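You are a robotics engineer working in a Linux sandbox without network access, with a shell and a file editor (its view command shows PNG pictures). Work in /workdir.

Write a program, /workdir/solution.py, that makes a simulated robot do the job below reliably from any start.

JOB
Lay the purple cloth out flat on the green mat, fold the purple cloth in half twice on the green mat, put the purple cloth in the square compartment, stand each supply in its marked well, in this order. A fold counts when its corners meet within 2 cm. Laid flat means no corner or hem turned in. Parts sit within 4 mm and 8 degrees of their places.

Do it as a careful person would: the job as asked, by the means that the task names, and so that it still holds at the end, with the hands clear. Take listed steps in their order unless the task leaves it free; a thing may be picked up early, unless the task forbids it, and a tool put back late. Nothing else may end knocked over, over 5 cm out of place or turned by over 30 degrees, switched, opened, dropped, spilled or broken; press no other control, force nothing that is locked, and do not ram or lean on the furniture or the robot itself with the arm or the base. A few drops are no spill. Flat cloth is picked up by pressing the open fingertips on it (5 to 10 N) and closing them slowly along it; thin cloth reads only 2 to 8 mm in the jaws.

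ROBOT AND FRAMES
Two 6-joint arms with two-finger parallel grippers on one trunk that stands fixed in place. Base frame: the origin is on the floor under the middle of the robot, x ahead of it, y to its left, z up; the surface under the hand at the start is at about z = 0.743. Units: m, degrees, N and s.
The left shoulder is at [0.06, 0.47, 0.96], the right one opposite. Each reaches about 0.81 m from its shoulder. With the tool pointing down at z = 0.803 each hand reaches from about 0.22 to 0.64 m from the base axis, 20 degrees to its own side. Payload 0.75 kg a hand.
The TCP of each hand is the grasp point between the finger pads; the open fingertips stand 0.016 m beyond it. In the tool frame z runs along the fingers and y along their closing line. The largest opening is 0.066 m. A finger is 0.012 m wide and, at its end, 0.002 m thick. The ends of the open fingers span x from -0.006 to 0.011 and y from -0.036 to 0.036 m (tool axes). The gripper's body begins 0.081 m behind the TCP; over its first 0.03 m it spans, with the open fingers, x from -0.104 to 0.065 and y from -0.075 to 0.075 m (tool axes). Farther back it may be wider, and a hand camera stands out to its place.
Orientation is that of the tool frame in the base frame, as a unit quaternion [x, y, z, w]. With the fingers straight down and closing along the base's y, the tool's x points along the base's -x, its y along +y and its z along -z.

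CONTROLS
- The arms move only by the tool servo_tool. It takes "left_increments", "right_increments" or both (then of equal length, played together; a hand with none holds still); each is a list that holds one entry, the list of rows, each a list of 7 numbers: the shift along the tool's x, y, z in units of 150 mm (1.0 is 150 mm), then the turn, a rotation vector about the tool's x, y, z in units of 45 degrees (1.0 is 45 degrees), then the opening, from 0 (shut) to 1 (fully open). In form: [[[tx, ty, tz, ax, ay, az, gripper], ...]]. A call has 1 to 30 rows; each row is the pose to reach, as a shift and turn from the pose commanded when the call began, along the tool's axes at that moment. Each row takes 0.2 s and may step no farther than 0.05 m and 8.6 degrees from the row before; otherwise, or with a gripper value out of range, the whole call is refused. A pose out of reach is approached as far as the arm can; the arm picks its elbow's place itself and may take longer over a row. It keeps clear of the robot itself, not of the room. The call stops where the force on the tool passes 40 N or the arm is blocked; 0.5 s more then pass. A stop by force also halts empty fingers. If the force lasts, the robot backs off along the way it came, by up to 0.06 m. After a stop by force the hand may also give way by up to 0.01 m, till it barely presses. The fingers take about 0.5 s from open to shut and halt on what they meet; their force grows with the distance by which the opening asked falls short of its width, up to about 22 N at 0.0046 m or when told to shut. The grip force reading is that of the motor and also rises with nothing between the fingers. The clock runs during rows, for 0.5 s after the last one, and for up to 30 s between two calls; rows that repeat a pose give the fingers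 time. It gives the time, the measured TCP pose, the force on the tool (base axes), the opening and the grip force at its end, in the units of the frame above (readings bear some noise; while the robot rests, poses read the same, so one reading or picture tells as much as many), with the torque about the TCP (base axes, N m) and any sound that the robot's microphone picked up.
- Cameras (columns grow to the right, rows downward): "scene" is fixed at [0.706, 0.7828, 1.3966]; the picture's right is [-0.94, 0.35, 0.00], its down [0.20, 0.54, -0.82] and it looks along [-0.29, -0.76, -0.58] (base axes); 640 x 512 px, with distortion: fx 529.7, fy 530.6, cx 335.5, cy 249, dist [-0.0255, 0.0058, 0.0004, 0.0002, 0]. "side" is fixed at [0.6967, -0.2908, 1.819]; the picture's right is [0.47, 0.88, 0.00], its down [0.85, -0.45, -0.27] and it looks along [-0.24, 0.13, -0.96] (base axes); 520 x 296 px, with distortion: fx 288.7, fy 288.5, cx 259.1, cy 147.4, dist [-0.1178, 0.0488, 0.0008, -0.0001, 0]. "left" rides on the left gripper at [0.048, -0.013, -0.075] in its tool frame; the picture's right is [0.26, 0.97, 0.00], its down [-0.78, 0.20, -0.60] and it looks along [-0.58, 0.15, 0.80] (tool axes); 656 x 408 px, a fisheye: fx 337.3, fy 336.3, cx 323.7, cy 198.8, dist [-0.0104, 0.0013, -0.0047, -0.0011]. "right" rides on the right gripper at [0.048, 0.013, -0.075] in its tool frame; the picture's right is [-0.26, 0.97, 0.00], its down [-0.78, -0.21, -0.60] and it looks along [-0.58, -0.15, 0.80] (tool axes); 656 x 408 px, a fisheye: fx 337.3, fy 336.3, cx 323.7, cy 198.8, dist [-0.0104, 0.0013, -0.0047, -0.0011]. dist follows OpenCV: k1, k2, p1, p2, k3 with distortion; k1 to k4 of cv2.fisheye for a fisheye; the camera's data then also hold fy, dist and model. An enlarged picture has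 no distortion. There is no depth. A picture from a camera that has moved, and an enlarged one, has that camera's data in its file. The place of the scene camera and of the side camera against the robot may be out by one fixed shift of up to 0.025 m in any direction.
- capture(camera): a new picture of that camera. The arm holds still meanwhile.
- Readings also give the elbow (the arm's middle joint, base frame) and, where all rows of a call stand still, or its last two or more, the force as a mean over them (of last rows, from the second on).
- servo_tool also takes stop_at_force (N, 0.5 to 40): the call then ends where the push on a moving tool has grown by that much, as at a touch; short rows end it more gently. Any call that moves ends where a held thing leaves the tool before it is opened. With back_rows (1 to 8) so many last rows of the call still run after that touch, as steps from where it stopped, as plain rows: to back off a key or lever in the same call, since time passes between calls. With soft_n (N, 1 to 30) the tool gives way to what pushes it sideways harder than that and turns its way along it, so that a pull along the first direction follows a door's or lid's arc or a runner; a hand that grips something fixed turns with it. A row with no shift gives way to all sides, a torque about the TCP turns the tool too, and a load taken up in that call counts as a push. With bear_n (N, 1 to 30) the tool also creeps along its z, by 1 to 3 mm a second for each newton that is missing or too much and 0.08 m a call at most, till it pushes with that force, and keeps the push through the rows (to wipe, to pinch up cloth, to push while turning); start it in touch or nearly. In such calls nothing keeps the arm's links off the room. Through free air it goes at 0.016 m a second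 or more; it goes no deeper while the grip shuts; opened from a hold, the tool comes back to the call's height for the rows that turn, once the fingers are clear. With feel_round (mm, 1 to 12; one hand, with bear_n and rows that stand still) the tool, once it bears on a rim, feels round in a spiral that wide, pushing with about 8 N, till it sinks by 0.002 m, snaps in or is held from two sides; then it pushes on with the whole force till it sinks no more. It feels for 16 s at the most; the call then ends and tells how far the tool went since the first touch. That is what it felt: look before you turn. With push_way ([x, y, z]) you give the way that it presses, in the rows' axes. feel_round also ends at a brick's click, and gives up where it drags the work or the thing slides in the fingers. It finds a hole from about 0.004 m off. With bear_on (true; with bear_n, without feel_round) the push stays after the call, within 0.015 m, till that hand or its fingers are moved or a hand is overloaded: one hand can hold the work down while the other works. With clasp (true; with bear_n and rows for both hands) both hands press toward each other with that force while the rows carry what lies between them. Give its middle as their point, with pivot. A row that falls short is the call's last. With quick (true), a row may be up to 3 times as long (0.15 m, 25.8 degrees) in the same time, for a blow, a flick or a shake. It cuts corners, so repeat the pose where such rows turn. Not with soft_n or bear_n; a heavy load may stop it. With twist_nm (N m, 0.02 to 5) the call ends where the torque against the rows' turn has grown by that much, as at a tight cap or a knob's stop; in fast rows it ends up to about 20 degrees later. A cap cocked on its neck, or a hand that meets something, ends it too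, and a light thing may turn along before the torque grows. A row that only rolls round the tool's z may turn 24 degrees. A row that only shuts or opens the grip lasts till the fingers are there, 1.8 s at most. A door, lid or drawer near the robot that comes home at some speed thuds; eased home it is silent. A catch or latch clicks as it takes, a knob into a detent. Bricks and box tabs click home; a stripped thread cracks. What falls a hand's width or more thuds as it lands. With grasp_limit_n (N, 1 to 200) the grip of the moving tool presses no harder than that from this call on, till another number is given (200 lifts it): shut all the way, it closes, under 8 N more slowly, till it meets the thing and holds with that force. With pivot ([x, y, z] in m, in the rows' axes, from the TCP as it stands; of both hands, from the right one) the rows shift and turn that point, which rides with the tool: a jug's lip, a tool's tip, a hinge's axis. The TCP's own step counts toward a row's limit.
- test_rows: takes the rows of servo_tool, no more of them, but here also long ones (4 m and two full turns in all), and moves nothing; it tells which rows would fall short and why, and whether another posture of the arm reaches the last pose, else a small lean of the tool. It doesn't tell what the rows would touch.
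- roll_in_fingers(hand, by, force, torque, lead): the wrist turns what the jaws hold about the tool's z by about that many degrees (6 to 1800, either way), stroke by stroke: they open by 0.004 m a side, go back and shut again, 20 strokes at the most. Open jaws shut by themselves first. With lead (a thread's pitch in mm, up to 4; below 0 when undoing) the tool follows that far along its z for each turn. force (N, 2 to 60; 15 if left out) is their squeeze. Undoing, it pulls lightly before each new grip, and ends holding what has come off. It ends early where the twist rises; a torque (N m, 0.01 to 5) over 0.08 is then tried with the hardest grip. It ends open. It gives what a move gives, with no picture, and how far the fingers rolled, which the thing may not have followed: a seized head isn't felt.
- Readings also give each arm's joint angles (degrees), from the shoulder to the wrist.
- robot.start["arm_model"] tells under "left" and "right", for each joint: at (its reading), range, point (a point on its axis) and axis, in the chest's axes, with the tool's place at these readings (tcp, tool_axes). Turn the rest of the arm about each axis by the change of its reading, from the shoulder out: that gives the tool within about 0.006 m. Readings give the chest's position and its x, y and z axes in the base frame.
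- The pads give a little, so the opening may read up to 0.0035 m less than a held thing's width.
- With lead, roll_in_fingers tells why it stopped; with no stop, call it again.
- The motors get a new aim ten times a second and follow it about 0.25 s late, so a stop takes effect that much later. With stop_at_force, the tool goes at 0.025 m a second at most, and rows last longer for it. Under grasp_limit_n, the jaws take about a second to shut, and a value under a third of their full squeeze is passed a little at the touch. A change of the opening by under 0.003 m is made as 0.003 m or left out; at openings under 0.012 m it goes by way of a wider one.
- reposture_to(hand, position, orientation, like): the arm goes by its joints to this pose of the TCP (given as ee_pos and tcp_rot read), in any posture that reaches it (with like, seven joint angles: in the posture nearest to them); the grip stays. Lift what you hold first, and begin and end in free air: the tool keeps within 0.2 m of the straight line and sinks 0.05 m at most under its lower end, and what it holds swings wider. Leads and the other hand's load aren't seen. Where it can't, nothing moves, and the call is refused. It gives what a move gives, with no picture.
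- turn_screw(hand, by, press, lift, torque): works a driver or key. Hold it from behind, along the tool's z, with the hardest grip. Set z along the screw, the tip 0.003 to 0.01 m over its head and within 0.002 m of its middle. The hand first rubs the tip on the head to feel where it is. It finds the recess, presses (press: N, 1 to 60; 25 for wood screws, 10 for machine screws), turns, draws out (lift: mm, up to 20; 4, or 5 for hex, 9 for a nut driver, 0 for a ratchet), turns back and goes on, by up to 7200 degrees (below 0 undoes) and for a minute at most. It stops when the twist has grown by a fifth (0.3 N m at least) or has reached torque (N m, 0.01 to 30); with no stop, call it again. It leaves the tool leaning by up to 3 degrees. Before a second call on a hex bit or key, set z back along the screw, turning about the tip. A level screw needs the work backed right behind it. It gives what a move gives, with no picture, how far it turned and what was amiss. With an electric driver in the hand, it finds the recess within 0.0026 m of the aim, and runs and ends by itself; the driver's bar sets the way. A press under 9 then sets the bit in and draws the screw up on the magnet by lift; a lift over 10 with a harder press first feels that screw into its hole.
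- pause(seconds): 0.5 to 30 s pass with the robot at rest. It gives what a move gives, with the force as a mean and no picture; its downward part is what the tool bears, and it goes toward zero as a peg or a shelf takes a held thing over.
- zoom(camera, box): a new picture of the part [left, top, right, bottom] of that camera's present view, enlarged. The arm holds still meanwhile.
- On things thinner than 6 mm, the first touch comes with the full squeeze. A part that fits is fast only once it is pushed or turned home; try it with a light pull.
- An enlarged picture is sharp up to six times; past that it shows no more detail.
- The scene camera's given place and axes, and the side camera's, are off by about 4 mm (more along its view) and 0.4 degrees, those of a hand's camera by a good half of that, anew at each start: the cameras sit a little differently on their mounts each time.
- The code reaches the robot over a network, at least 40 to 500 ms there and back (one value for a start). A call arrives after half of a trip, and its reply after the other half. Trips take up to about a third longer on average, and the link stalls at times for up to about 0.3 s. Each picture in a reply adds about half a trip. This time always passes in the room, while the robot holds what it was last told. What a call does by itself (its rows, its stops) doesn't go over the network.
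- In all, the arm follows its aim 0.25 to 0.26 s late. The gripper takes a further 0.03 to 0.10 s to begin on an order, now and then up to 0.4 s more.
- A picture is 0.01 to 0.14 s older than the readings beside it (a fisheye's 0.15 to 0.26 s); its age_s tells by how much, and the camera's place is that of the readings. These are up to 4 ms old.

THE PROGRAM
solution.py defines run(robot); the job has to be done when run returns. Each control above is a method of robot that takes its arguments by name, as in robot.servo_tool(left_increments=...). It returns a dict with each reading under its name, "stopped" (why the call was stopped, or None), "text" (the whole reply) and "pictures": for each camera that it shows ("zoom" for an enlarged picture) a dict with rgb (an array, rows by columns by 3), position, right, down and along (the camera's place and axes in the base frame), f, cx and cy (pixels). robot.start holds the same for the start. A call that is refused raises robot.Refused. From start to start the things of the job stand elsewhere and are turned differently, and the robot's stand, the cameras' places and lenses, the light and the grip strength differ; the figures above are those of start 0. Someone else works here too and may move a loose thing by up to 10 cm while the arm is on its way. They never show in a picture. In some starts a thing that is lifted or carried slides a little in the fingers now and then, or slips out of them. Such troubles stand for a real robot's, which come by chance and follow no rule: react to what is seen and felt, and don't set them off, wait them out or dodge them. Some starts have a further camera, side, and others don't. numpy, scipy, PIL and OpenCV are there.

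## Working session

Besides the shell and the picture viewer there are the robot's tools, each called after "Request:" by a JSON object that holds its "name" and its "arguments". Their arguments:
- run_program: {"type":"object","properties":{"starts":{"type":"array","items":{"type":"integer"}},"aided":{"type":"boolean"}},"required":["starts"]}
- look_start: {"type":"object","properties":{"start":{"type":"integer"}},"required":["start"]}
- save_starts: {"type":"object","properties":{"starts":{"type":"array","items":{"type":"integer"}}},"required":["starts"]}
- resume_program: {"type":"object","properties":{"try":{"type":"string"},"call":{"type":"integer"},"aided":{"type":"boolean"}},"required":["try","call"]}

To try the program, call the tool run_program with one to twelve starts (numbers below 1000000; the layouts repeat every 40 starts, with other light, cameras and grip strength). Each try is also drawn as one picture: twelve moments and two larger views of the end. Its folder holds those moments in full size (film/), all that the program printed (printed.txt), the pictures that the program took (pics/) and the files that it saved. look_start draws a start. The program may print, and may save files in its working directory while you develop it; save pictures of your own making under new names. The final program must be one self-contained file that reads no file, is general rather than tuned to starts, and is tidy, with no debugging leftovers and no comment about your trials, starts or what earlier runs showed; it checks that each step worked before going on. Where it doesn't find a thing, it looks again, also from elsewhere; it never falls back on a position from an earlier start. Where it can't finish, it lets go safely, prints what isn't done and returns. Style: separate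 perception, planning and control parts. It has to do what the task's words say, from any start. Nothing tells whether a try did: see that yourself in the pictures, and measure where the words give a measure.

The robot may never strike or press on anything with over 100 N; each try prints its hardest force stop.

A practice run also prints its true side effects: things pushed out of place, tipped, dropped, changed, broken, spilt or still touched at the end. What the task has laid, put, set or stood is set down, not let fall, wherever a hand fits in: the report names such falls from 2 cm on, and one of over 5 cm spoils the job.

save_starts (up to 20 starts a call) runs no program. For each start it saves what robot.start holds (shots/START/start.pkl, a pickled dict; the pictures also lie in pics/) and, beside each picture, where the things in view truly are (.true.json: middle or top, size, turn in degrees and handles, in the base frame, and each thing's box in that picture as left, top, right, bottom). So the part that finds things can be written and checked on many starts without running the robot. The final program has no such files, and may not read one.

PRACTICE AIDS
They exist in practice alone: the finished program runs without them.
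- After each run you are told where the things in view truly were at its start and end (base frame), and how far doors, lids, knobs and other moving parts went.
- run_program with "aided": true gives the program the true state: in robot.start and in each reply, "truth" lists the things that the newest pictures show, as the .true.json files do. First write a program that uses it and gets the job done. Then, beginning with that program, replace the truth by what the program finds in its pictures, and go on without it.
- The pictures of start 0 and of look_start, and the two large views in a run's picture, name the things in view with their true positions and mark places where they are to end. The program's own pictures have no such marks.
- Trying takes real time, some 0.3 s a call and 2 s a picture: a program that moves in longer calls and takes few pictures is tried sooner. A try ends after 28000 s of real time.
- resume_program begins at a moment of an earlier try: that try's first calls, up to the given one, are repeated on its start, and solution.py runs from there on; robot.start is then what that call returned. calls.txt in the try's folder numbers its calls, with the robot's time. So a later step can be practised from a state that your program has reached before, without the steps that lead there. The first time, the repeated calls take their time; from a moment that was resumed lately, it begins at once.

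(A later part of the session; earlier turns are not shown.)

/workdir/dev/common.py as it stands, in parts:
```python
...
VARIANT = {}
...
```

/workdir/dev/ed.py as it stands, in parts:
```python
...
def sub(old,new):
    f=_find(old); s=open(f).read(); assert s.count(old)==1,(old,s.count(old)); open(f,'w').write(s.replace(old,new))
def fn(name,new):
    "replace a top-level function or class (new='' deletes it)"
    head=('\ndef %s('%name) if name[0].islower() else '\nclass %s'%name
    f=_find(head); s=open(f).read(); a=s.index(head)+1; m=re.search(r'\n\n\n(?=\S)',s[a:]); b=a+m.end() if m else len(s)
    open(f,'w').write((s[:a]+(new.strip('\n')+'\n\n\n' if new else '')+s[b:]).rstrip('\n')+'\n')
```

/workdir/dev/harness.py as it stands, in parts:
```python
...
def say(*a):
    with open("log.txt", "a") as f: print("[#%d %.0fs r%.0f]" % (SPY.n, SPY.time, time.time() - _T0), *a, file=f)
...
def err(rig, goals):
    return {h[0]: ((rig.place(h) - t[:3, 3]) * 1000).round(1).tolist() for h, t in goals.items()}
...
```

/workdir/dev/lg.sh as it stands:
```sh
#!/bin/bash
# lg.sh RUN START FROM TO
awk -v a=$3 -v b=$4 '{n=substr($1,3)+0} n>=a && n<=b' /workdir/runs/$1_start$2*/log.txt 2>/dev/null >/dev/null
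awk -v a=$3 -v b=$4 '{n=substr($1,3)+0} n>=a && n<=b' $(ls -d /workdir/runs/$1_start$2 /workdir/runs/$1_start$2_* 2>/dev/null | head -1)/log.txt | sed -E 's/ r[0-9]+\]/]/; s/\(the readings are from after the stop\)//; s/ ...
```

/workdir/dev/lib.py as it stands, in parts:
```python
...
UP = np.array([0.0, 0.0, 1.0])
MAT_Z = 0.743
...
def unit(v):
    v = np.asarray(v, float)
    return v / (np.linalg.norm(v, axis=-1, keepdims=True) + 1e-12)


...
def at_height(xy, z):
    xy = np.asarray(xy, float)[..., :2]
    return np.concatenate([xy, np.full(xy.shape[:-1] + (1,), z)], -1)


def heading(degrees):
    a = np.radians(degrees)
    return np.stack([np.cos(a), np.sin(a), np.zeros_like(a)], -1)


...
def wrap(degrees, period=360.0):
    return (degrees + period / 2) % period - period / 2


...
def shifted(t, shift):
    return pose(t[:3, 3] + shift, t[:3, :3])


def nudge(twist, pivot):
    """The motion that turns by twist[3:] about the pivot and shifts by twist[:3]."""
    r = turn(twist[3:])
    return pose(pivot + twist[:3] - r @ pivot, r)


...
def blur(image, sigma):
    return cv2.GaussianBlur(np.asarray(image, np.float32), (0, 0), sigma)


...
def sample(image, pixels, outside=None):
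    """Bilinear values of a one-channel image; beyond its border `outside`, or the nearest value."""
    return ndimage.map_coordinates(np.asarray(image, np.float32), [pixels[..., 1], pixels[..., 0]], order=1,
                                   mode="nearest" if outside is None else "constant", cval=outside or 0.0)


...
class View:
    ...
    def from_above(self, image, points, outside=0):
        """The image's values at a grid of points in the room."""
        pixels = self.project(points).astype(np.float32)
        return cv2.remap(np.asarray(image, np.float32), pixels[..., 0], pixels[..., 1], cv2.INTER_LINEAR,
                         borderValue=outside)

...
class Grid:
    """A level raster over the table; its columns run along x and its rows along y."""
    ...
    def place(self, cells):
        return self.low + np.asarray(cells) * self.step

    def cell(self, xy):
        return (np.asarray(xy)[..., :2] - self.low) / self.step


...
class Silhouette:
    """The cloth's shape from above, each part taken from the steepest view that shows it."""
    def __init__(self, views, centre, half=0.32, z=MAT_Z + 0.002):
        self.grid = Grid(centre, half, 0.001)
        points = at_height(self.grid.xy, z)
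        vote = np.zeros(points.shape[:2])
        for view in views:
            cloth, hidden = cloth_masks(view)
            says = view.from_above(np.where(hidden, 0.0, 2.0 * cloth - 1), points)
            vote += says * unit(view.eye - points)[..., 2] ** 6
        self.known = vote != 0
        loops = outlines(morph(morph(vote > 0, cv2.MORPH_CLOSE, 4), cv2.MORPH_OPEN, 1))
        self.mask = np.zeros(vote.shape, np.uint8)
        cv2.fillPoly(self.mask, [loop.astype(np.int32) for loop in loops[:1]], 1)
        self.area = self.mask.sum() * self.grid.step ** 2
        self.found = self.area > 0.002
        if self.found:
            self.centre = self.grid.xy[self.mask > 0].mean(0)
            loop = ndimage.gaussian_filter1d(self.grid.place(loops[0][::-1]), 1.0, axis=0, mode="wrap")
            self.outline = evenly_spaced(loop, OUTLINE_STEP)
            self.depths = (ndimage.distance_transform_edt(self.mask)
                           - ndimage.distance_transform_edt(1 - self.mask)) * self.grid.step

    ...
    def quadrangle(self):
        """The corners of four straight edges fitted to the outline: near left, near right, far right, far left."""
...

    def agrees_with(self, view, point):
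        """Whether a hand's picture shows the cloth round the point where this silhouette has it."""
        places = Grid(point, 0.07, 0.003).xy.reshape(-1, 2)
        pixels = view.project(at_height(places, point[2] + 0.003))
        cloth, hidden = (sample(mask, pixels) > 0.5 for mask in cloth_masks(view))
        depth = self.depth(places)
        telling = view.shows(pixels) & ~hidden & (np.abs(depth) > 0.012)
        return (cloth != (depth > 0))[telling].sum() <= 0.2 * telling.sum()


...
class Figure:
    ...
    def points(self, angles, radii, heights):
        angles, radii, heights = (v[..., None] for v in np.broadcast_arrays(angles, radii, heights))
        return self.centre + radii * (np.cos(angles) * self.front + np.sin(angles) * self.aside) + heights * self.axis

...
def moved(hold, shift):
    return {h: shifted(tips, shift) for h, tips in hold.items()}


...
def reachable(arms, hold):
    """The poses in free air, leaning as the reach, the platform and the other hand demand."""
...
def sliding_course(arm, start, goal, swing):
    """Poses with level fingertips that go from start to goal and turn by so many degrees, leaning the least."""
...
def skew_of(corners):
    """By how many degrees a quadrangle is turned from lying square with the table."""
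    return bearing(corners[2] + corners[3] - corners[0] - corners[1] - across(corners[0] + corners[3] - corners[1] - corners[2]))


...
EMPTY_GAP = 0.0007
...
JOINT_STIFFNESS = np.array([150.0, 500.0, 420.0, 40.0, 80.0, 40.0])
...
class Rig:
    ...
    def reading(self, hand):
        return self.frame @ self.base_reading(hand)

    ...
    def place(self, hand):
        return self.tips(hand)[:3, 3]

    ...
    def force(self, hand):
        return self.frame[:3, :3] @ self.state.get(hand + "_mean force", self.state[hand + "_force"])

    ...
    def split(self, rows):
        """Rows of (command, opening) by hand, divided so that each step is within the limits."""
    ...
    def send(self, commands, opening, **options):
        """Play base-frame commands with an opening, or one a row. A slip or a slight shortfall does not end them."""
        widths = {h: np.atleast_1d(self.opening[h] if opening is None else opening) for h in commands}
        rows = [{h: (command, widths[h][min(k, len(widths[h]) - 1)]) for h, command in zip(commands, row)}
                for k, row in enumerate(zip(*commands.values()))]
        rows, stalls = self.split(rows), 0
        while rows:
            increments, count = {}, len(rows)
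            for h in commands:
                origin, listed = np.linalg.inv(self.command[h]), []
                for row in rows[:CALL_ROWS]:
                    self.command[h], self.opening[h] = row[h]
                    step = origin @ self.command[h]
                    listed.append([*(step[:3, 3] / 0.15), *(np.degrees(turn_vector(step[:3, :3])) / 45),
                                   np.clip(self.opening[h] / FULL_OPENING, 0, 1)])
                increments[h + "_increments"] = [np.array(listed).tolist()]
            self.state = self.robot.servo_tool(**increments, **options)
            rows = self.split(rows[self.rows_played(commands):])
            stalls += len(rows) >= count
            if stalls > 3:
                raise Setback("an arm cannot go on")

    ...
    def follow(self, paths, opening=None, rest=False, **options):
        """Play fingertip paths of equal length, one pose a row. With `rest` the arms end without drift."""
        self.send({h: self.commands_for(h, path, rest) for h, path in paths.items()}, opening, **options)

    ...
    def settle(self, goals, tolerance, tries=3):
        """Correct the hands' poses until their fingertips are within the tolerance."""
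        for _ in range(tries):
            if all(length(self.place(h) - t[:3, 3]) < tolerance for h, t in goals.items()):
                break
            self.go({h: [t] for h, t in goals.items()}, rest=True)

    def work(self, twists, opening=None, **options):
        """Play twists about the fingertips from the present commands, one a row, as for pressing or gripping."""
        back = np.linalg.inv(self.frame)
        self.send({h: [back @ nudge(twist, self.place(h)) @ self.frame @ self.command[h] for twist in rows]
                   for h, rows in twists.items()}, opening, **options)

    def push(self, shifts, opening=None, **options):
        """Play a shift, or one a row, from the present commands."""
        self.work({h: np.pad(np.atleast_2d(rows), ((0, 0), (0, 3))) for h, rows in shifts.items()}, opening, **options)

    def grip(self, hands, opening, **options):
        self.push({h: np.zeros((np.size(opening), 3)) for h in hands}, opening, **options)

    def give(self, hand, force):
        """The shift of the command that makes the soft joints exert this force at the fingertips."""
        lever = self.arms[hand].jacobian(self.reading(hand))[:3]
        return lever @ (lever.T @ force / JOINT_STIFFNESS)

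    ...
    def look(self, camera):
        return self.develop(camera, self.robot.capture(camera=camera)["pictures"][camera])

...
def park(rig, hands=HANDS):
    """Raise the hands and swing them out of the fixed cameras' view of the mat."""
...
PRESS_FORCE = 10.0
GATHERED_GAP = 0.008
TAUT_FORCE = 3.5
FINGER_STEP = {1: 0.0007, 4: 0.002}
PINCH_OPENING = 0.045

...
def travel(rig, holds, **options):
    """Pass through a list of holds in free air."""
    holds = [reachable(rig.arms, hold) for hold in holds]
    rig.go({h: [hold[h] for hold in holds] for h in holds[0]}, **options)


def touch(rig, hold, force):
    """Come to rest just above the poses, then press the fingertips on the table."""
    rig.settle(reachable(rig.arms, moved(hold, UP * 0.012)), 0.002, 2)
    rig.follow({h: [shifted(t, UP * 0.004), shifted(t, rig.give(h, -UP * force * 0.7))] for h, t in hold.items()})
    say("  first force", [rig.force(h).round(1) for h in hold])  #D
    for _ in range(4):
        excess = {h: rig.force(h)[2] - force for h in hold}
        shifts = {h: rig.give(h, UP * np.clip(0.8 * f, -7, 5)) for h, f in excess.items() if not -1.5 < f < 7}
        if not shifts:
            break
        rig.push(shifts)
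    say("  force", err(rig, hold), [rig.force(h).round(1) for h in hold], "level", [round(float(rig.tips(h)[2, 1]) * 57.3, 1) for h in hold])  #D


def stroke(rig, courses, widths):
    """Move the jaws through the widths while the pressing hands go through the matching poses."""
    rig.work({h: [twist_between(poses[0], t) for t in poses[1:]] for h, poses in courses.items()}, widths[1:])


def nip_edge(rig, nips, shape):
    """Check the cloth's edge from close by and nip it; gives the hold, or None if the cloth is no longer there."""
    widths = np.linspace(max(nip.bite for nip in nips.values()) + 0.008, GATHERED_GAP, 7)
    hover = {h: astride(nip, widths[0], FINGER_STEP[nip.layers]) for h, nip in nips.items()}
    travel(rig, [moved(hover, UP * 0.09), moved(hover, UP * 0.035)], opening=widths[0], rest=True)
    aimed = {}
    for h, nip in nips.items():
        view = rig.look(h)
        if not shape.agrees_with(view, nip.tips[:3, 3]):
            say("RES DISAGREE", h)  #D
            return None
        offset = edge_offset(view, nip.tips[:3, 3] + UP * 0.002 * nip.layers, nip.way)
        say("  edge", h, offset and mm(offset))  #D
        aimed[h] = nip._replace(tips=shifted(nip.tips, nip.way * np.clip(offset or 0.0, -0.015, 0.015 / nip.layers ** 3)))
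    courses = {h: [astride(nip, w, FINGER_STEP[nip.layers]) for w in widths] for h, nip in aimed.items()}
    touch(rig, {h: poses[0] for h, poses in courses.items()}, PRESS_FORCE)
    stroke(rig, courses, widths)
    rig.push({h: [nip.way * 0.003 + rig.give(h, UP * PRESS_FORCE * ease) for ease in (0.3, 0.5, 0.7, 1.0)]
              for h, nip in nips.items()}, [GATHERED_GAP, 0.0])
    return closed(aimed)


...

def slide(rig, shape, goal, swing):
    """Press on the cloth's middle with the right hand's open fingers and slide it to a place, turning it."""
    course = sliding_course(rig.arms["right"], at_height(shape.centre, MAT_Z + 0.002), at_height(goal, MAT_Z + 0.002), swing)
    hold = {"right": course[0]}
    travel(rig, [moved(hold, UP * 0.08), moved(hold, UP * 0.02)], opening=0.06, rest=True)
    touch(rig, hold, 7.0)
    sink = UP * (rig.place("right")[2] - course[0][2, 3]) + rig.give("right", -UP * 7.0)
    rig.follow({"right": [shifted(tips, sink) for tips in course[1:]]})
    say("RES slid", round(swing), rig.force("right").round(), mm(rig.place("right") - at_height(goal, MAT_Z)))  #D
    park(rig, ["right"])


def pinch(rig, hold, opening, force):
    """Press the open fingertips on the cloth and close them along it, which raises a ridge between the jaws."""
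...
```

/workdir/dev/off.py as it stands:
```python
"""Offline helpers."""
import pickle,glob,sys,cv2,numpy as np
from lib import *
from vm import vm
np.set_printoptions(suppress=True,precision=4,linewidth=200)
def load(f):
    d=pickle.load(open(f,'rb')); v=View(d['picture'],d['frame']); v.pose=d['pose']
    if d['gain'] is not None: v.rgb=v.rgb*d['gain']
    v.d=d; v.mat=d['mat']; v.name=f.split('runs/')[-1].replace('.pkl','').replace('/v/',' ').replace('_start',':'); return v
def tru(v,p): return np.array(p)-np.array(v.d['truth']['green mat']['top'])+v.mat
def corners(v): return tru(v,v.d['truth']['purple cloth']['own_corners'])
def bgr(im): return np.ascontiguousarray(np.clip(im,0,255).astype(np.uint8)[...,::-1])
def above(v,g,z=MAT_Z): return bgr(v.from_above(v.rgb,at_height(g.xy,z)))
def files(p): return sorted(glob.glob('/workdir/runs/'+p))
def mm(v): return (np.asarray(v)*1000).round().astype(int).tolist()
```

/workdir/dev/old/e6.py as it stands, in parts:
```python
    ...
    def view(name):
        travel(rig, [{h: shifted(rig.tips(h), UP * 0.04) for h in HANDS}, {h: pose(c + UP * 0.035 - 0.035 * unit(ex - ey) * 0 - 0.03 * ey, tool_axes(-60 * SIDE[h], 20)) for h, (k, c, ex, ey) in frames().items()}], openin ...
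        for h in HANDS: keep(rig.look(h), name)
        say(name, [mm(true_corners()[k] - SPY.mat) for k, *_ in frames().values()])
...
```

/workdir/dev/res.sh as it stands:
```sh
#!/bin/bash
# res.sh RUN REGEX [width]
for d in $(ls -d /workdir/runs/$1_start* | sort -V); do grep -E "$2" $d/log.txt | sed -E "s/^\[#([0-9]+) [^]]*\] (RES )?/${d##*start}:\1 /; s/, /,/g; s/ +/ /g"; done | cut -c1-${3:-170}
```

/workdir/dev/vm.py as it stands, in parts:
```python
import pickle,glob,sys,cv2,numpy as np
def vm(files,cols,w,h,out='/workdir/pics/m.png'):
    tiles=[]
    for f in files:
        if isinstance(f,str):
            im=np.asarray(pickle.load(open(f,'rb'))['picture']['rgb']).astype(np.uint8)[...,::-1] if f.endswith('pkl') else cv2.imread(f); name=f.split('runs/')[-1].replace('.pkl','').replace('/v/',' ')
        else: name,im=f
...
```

View /workdir/pics/m.png

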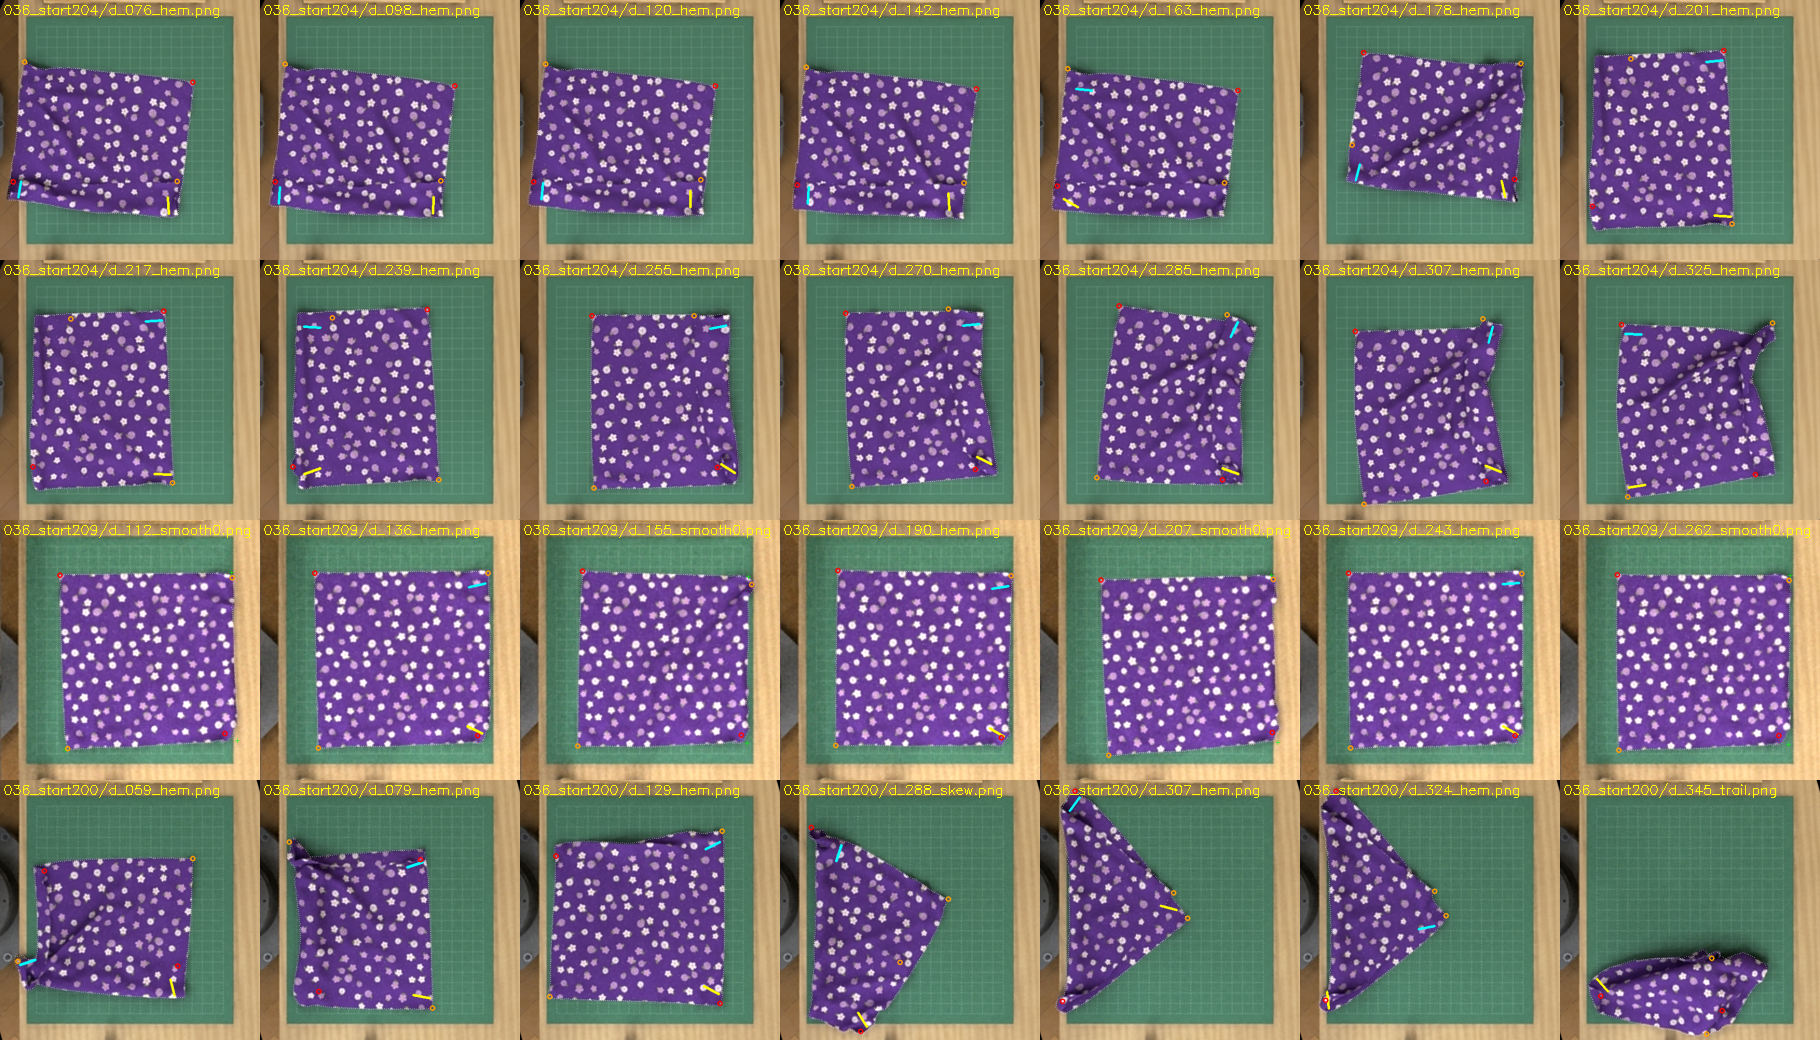

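```bash
cd /workdir/dev; cat > /tmp/x.py <<'E'
import glob,re,numpy as np
rows=[]
for f in sorted(glob.glob('/workdir/runs/03[3-6]_start*/log.txt')):
    last=None
    for l in open(f):
        if '  force' in l and 'level' in l: last=l
        if 'RES nipped' in l and last:
            n=eval(l.split('nipped')[1]); lv=eval(last.split('level')[1]); e=eval(re.search(r'\{.*\}',last).group(0))
            F=[[float(x) for x in s.split(',')] for s in re.findall(r'array\(\[(.*?)\]\)',last)]
            if len(n)==len(lv):
                for (h,g,b,t),v,ff in zip(n,lv,F): rows.append((f.split('/')[3],l.split()[0],h,g,b,t,v,e[h],ff))
print(len(rows))
miss=[r for r in rows if r[3]<0.7]
print(len(miss))
for r in miss:
    if r[0].startswith('036'): print(*r)
for lo,hi in ((0,.5),(.5,1),(1,1.5),(1.5,2),(2,3),(3,9)):
    s=[r for r in rows if lo<=abs(r[6])<hi]; print(lo,hi,len(s),np.mean([r[3]<0.7 for r in s]).round(2))
for lo,hi in ((-9,-1.5),(-1.5,0),(0,1),(1,2),(2,3),(3,4),(4,6),(6,20)):
    s=[r for r in rows if lo<=r[7][2]<hi]; print('z',lo,hi,len(s),np.mean([r[3]<0.7 for r in s]).round(2))
E
python3 - < /tmp/x.py; ./res.sh 036 "SETBACK" 150 | awk -F: '{c[$1]++; if (c[$1]<3) print}'
```

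```text
560
56
036_start200 [#280 r 0.0 29 40 -1.2 [1.9, 1.0, 6.3] [1.4, 2.2, 10.8]
036_start200 [#316 l 0.0 29 43 0.5 [0.9, -1.3, 6.2] [3.3, -3.4, 9.7]
036_start201 [#192 l 0.0 22 16 -1.3 [0.3, -1.0, 4.2] [4.4, -6.5, 9.2]
036_start201 [#211 l 0.0 22 15 -1.6 [2.0, -1.1, 3.7] [4.1, -6.9, 8.2]
036_start202 [#50 r 0.0 22 26 -0.4 [-0.3, -0.8, 4.1] [5.8, 11.0, 9.3]
036_start202 [#68 r 0.0 22 24 -0.5 [-0.4, 2.0, 3.5] [2.8, 7.3, 9.3]
036_start202 [#103 l 0.0 22 7 -0.7 [1.7, -0.3, 1.5] [7.8, -5.7, 9.1]
036_start202 [#103 r 0.0 22 0 0.7 [1.6, 1.1, 0.8] [3.6, 1.2, 13.8]
036_start202 [#230 r 0.0 22 0 1.4 [0.9, 0.1, 2.7] [-2.6, -2.5, 11.8]
036_start204 [#90 r 0.0 22 1 1.2 [-1.9, -3.1, -1.8] [4.7, 12.7, 4.4]
036_start204 [#112 r 0.0 22 0 2.2 [-1.5, -6.5, -1.7] [5.2, 11.9, 7.5]
036_start204 [#134 r 0.0 30 2 2.1 [-1.4, 1.4, -0.8] [3.3, 13.5, 5.1]
036_start204 [#155 r 0.0 30 9 2.2 [0.3, 2.9, 1.6] [3.3, 11.8, 8.7]
036_start204 [#211 l 0.0 22 7 0.2 [2.1, 0.6, 3.5] [8.4, -5.1, 8.8]
036_start204 [#211 r 0.0 22 0 0.7 [0.1, 1.4, 0.9] [6.8, 4.3, 9.7]
036_start204 [#231 l 0.0 22 8 0.3 [1.0, -0.1, 4.0] [10.2, -6.8, 7.8]
036_start206 [#66 l 0.0 22 0 -1.6 [0.1, -1.2, 1.8] [1.3, -0.2, 14.2]
036_start206 [#66 r 0.0 22 0 0.6 [1.0, 0.3, 1.7] [6.2, 5.7, 10.4]
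036_start206 [#245 l 0.0 22 0 -1.6 [-0.9, 0.3, 1.5] [-1.4, 4.8, 9.2]
036_start210 [#172 r 0.0 29 28 1.4 [1.1, -0.1, 0.4] [-1.3, -1.9, 10.5]
036_start210 [#229 r 0.0 29 28 1.6 [1.1, 0.6, 0.9] [-1.4, -0.9, 10.4]
036_start211 [#61 l 0.0 22 0 -1.1 [-0.5, 0.6, 0.7] [-3.3, 4.5, 14.3]
036_start211 [#77 l 0.0 22 0 -1.2 [0.5, 0.6, 0.6] [-0.4, 1.0, 15.6]
036_start212 [#64 r 0.0 22 0 0.8 [-0.9, 0.3, 0.8] [3.7, 1.9, 13.7]
0 0.5 67 0.13
0.5 1 143 0.11
1 1.5 118 0.1
1.5 2 146 0.05
2 3 58 0.09
3 9 28 0.21
z -9 -1.5 6 0.33
z -1.5 0 13 0.08
z 0 1 139 0.12
z 1 2 147 0.11
z 2 3 89 0.09
z 3 4 73 0.07
z 4 6 88 0.07
z 6 20 5 0.4
207:64 SETBACK an arm cannot go on ['lay_flat','pick_up','nip_edge','touch','follow','send']
207:81 SETBACK an arm cannot go on ['lay_flat','pick_up','nip_edge','touch','follow','send']
210:183 SETBACK an arm met an obstacle ['lay_flat','pick_up','nip_edge','stroke','work','send','rows_played']
210:194 SETBACK an arm met an obstacle ['lay_flat','pick_up','nip_edge','push','work','send','rows_played']
```

```bash
cd /workdir/dev; ./lg.sh 036 207 52 64 330 | tail -9; ./lg.sh 036 210 176 183 260; python3 vm.py 4 300 300 $(ls /workdir/runs/036_start207*/d_*_{hem,skew,trail}.png 2>/dev/null | sort | sed -n 2,3p) $(ls /workdir/runs/036_start210*/d_1[6-9]*_{hem,skew,trail}.png 2>/dev/null| sort | sed -n 1,2p) && echo ok
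```

```text
[#54 86s] RES 1 after hem: area 0.77 open 0.74  [[164, -143, 1], [-145, -103, 1], [-171, 150, 11], [99, -21, 4]]
[#57 97s]   edge left 1
[#58 97s]   edge right 1
[#61 102s]  ['left hand out of reach, approached as far as the arm can: row 1 (row 1: joint 2 at its end (1 is at the shoulder); short by 0.006 m and 5.0 degrees)']
[#62 102s]  ['left hand out of reach, approached as far as the arm can: row 1 (row 1: joint 2 at its end (1 is at the shoulder); short by 0.006 m and 5.0 degrees)']
[#63 103s]  ['left hand out of reach, approached as far as the arm can: row 1 (row 1: joint 2 at its end (1 is at the shoulder); short by 0.006 m and 5.0 degrees)']
[#64 104s]  ['left hand out of reach, approached as far as the arm can: row 1 (row 1: joint 2 at its end (1 is at the shoulder); short by 0.006 m and 4.0 degrees)']
[#64 104s] RES SETBACK an arm cannot go on ['lay_flat', 'pick_up', 'nip_edge', 'touch', 'follow', 'send']
[#178 275s] RES 1 after trail: area 0.34 open 0.31  [[-219, -106, 8], [-217, -103, -3], [-163, -5, 1], [-167, -20, 17]]
[#180 280s]   edge right None
[#182 282s]   first force [array([-1.3, -3.3, 12.2])]
[#182 282s]   force {'r': [-0.6, -1.6, 0.5]} [array([-1.3, -3.3, 12.2])] level [0.8]
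[#183 284s]  ['stopped in row 6 (right hand): F 40 N ']
[#183 284s] RES SETBACK an arm met an obstacle ['lay_flat', 'pick_up', 'nip_edge', 'stroke', 'work', 'send', 'rows_played']
ok
```

View /workdir/pics/m.png

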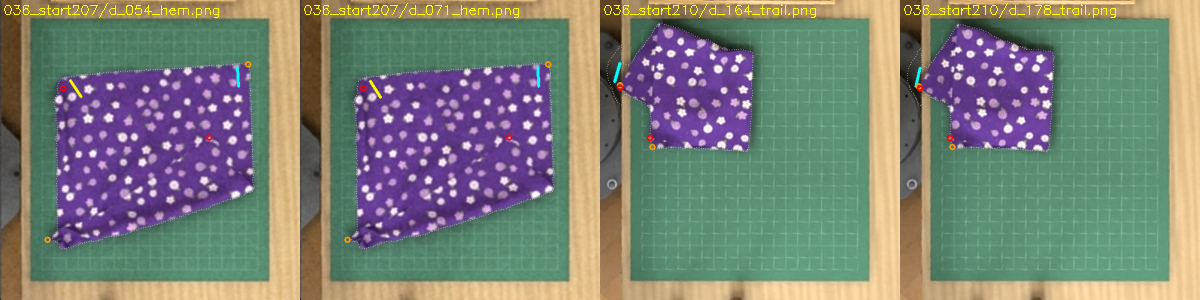

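```bash
cd /workdir/dev; cp -r src old/src_run036; cp e27.py old/; grep -n "give(\|touch(" src/80*; sed -n '/^def survey_case/,/^def [a-z_]*(rig, bench/p' src/80* | head -75; sed -n '/^def stow_supplies/,$p' src/80*; grep -n "^[A-Z_]* =" src/35* src/55* src/80*; cat ed.py build.sh; ls src
```

```text
def survey_case(rig, mat, empty=SUPPLIES, last=None):
    """The case's pose, searched for beside the mat or round where it last was."""
    centre, half, yaw = (mat + [-0.1, -0.37, 0.0], 0.24, 0.0) if last is None else (last[:3, 3], 0.22, bearing(last[:3, 0]))
    for views in views_of(rig, "right", centre, half):
        case = find_case(views, centre, half, empty, yaw)
        if case is not None:
            say("RES case", find_case.score, case_error(case))  #D
            return case
    raise Setback("the case's wells were not found")


def survey_supplies(rig, bench):
def stow_supplies(rig, bench):
    """Stand the waiting supplies in their wells, the nearest first."""
    for _ in range(16):
        try:
            if not bench.stances:
                survey_supplies(rig, bench)
            supply = min(bench.stances, key=lambda s: length(bench.stances[s].centre - handover_place(bench.mat)))
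            stow_supply(rig, supply, bench)
            bench.waiting.remove(supply)
        except Setback as why:
            print(f"Setback: {why}.")
            setback(why)  #D
            retreat(rig, bench.mat)
            bench.stances.clear()
        if not bench.waiting:
            return
src/35_supply_view.py:8:BALL = Supply("foam ball", 0.022, 0.044, (0.022, 0.022), 0.0, "white", "white", 0.0808)
src/35_supply_view.py:9:SUPPLIES = (Supply("glue pot", 0.016, 0.042, (0.0152, 0.0159), 0.013, "yellow", "white", -0.0823),
src/35_supply_view.py:17:RIM_Z = TABLE_Z + 0.024
src/35_supply_view.py:18:WELL_DEPTH = 0.016
src/35_supply_view.py:19:WELL_PLAY = 0.0008
src/35_supply_view.py:20:COMPARTMENT = np.array([0.153, 0.0, -0.019])
src/35_supply_view.py:21:COMPARTMENT_HALF = 0.104
src/55_supply_plan.py:5:RIGHTING_TILT = 48.0
src/55_supply_plan.py:6:ENTRY_LEAN = 18.0
src/55_supply_plan.py:7:WORK_AREA = np.array([[-MAT_HALF[0] - MAT_MARGIN, -0.6], [0.3, 0.57]])
src/80_supply_moves.py:5:RESTING_PRIOR = np.diag(np.array([0.004, 0.004, 0.0015, 0.005, 0.005, 0.1]) ** -2.0)
src/80_supply_moves.py:6:GRIP_PRIOR = np.diag(np.array([0.003, 0.001, 0.003, 0.01, 0.08, 0.01]) ** -2.0)
src/80_supply_moves.py:7:LIKED_YAW = {"left": -50.0, "right": 90.0}
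import re,glob
def _find(text):
    hits=[f for f in sorted(glob.glob('/workdir/dev/src/*.py')) if text in open(f).read()]
    assert len(hits)==1,(text,hits); return hits[0]
def sub(old,new):
    f=_find(old); s=open(f).read(); assert s.count(old)==1,(old,s.count(old)); open(f,'w').write(s.replace(old,new))
def fn(name,new):
    "replace a top-level function or class (new='' deletes it)"
    head=('\ndef %s('%name) if name[0].islower() else '\nclass %s'%name
    f=_find(head); s=open(f).read(); a=s.index(head)+1; m=re.search(r'\n\n\n(?=\S)',s[a:]); b=a+m.end() if m else len(s)
    open(f,'w').write((s[:a]+(new.strip('\n')+'\n\n\n' if new else '')+s[b:]).rstrip('\n')+'\n')
#!/bin/bash
# build.sh [experiment.py] : development build with harness;  build.sh final : plain program
cd /workdir/dev
python3 - "$@" <<'P'
import sys,glob
s="\n\n\n".join(open(f).read().strip("\n") for f in sorted(glob.glob('src/*.py')))+"\n"
open('lib.py','w').write(s+"\ndef say(*a): print(*a)\ndef report(*a): pass\n")
if sys.argv[1:]==['final']:
    s="".join(l for l in s.splitlines(True) if not l.rstrip().endswith('#D'))
else:
    s+=open('harness.py').read()+"".join(open(f).read() for f in sys.argv[1:])
compile(s,'solution.py','exec'); open('../solution.py','w').write(s)
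P
10_geometry.py
20_view.py
30_cloth_view.py
35_supply_view.py
40_arm.py
50_cloth_plan.py
55_supply_plan.py
60_rig.py
70_calibrate.py
75_cloth_moves.py
77_cloth_steps.py
80_supply_moves.py
```

```bash
cd /workdir/dev; sed -n '/^class Bench/,/^def survey_case/p' src/80*; sed -n 26,31p src/20_view.py; sed -n '/def from_above/,/^def meet/p' src/20_view.py; sed -n '/^class Grid/,/^TIP/p' src/20_view.py
```

```text
def sample(image, pixels, outside=None):
    """Bilinear values of a one-channel image; beyond its border `outside`, or the nearest value."""
    return ndimage.map_coordinates(np.asarray(image, np.float32), [pixels[..., 1], pixels[..., 0]], order=1,
                                   mode="nearest" if outside is None else "constant", cval=outside or 0.0)


    def from_above(self, image, points, outside=0):
        """The image's values at a grid of points in the room."""
        pixels = self.project(points).astype(np.float32)
        return cv2.remap(np.asarray(image, np.float32), pixels[..., 0], pixels[..., 1], cv2.INTER_LINEAR,
                         borderValue=outside)

    def tints(self, sigma=0.8):
        """Log ratios of red and of blue to green, and the brightest channel."""
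        smooth = blur(self.rgb, sigma) + 3
        return np.log(smooth[..., 0] / smooth[..., 1]), np.log(smooth[..., 2] / smooth[..., 1]), smooth.max(-1)


def meet_plane(eye, rays, z):
class Grid:
    """A level raster over the table; its columns run along x and its rows along y."""

    def __init__(self, centre, half, step):
        self.low = np.asarray(centre, float)[:2] - half
        self.step = step
        count = np.broadcast_to(np.round(2 * np.asarray(half) / step).astype(int) + 1, 2)
        self.xy = self.place(np.stack(np.meshgrid(np.arange(count[0]), np.arange(count[1])), -1))

    def place(self, cells):
        return self.low + np.asarray(cells) * self.step

    def cell(self, xy):
        return (np.asarray(xy)[..., :2] - self.low) / self.step


# ======================================================================================
# Perception: the mat and the fingers as calibration targets
# ======================================================================================

# The fingertips' middle in the tool frame, and the edges of a finger that its camera sees in outline.
TIP = np.array([0.0033, 0.0, 0.017])
```

```bash
cd /workdir/dev; grep -n -A12 "^class Bench" src/*.py | cut -d- -f3- | head -16; cat > /tmp/x.py <<'E'
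from ed import *
# ---- rig
sub('''        """The shift of the command that makes the soft joints exert this force at the fingertips."""
        lever = self.arms[hand].jacobian(self.reading(hand))[:3]
        return lever @ (lever.T @ force / JOINT_STIFFNESS)''',
'''        """The twist of the command that makes the soft joints press down so much harder at the fingertips."""
        jacobian = self.arms[hand].jacobian(self.reading(hand))
        return jacobian @ (-jacobian[2] * force / JOINT_STIFFNESS)''')
sub('''            if stalls > 3:''','''            if stalls > 2:''')
fn('touch','''
def touch(rig, hold, force):
    """Come to rest just above the poses, then press both fingertips of each hand on the table."""
    rig.settle(reachable(rig.arms, moved(hold, UP * 0.012)), 0.002, 2)
    rig.follow({h: [shifted(t, UP * 0.004), nudge(rig.give(h, 0.7 * force), t[:3, 3]) @ t] for h, t in hold.items()})
    for _ in range(6):
        say("  step", [(round(float(rig.force(h)[2]), 1), round(float(rig.tips(h)[2, 1] - t[2, 1]) * 57.3, 1)) for h, t in hold.items()])  #D
        twists = {}
        for h, tips in hold.items():
            lack, slope = force - rig.force(h)[2], tips[2, 1] - rig.tips(h)[2, 1]
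            twist = rig.give(h, 0.0 if -7 < lack < 1.5 else np.clip(0.8 * lack, -5, 7))
            if twist.any() or abs(slope) * rig.opening[h] > LEVEL_TOLERANCE:
                twists[h] = [twist + np.append(np.zeros(3), np.cross(tips[:3, 1], UP) * slope)]
        if not twists:
            break
        rig.work(twists)
    say("  force", err(rig, hold), [rig.force(h).round(1) for h in hold], "level", [round(float(rig.tips(h)[2, 1]) * 57.3, 1) for h in hold])  #D
''')
sub('''    rig.push({h: [nip.way * 0.003 + rig.give(h, UP * PRESS_FORCE * ease) for ease in (0.3, 0.5, 0.7, 1.0)]''',
'''    rig.work({h: [np.pad(nip.way * 0.003, (0, 3)) - rig.give(h, PRESS_FORCE * ease) for ease in (0.3, 0.5, 0.7, 1.0)]''')
sub('''FINGER_STEP = {1: 0.0007, 4: 0.002}
PINCH_OPENING = 0.045''','''FINGER_STEP = {1: 0.0009, 4: 0.003}
LEVEL_TOLERANCE = 0.00025
PINCH_OPENING = 0.046
PINCH_FORCE = {1: 8.0, 2: 13.0}
PINCHED_GAPS = {1: (EMPTY_GAP, 0.005), 2: (0.0031, 0.006)}''')
sub('max(nip.bite for nip in nips.values()) + 0.008, GATHERED_GAP','max(nip.bite for nip in nips.values()) + VARIANT.get("lead", 0.008), GATHERED_GAP')
fn('pinch','''
def pinch(rig, hold, force):
    """Press the open fingertips on the cloth and close them along it, which raises a ridge between the jaws."""
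    touch(rig, hold, force)
    rig.grip(hold, np.linspace(PINCH_OPENING - 0.004, 0.010, 10))
    rig.work({h: [-rig.give(h, force * ease) for ease in (0.3, 0.6, 1.0)] for h in hold}, 0.0)
''')
fn('unpinch','''
def unpinch(rig, hold, force):
    """Smooth the ridge out again by opening the fingers on the cloth."""
    rig.work({h: [rig.give(h, force)] * 12 for h in hold}, np.linspace(0.0, PINCH_OPENING + 0.006, 12).clip(0.008))
    park(rig)
''')
fn('slide','''
def slide(rig, shape, goal, swing):
    """Press on the cloth's middle with the right hand's open fingers and slide it to a place, turning it."""
    course = sliding_course(rig.arms["right"], at_height(shape.centre, MAT_Z + 0.002), at_height(goal, MAT_Z + 0.002), swing)
    hold = {"right": course[0]}
    travel(rig, [moved(hold, UP * 0.08), moved(hold, UP * 0.04)], opening=0.06, rest=True)
    if shape.agrees_with(rig.look("right"), course[0][:3, 3], 0.12):
        touch(rig, hold, PRESS_FORCE)
        sink = rig.give("right", PRESS_FORCE) + np.pad(UP * (rig.place("right")[2] - course[0][2, 3]), (0, 3))
        rig.follow({"right": [nudge(sink, tips[:3, 3]) @ tips for tips in course[1:]]})
        say("RES slid", round(swing), rig.force("right").round(), mm(rig.place("right") - at_height(goal, MAT_Z)), round(float(rig.tips("right")[2, 1]) * 57.3, 1))  #D
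    park(rig, ["right"])
''')
# ---- perception
sub('''        vote = np.zeros(points.shape[:2])
''','''        vote, petals, total = np.zeros((3, *points.shape[:2]))
''')
sub('''            says = view.from_above(np.where(hidden, 0.0, 2.0 * cloth - 1), points)
            vote += says * unit(view.eye - points)[..., 2] ** 6
        self.known = vote != 0
''','''            says = view.from_above(np.where(hidden, 0.0, 2.0 * cloth - 1), points) * unit(view.eye - points)[..., 2] ** 6
            vote, total = vote + says, total + np.abs(says)
            petals += view.from_above(view.rgb[..., 1] > 0.7 * view.rgb[..., 2], points) * says.clip(0.0)
        self.petals = petals / (total + 1e-9)
''')
sub('''    def agrees_with(self, view, point):
        """Whether a hand's picture shows the cloth round the point where this silhouette has it."""
        places = Grid(point, 0.07, 0.003).xy.reshape(-1, 2)''','''    def turn_since(self, before):
        """By how many degrees the cloth's print has turned since an earlier silhouette."""
        rings = np.arange(0.02, 0.07, 0.003)[:, None, None] * heading(np.arange(0.0, 360.0, 2.0))[:, :2]
        old = np.fft.rfft(sample(blur(before.petals, 2.5), before.grid.cell(before.centre + rings)))
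        middles = Grid(self.centre, 0.008, 0.004).xy.reshape(-1, 1, 1, 2)
        new = np.fft.rfft(sample(blur(self.petals, 2.5), self.grid.cell(middles + rings)))
        old[:, 0] = 0.0
        return wrap(2.0 * np.fft.irfft((new * old.conj()).sum(1)).max(0).argmax())

    def agrees_with(self, view, point, reach=0.07):
        """Whether a hand's picture shows the cloth round the point where this silhouette has it."""
        places = Grid(point, reach, 0.003).xy.reshape(-1, 2)''')
E
python3 - < /tmp/x.py; grep -n "\.known" src/* harness.py; ./build.sh common.py e27.py; cat > /tmp/x.py <<'E'
from off import *
def sil(s,n,cams=('scene','side')):
    vs=[load(f) for k in (n-1,n) for c in cams for f in files(f'036_start{s}/v/{k:03d}_{c}.pkl')]
    return Silhouette(vs,vs[0].mat)
for s,a,b in ((203,153,164),(205,147,159),(205,147,166),(212,183,195)):
    for cams in (('scene','side'),('scene',)):
        A,B=sil(s,a,cams),sil(s,b,cams); print(s,cams,B.turn_since(A),round(skew_of(B.quadrangle())-skew_of(A.quadrangle()),1))
E
python3 - < /tmp/x.py
```

```text
src/55_supply_plan.py:10:class Bench:
    """What is known of the mat, the case and the supplies that still wait for their wells."""

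    def __init__(self, mat, case):
        self.mat, self.case = mat, case
        self.waiting = list(SUPPLIES)
        self.stances = {}
        self.disproved = collections.defaultdict(list)

    def ground(self, places):
        """The height of what lies under each place."""
        local = carry(np.linalg.inv(self.case), at_height(places, RIM_Z))[..., :2]
        areas = ((local - COMPARTMENT[:2], COMPARTMENT_HALF), (local - [0.11, 0.0], [0.155, 0.111]),
203 ('scene', 'side') -82.0 7.1
203 ('scene',) -84.0 6.3
205 ('scene', 'side') -6.0 -5.9
205 ('scene',) -6.0 -4.9
205 ('scene', 'side') 4.0 3.2
205 ('scene',) 2.0 3.8
212 ('scene', 'side') -90.0 -0.2
212 ('scene',) -90.0 0.2
```

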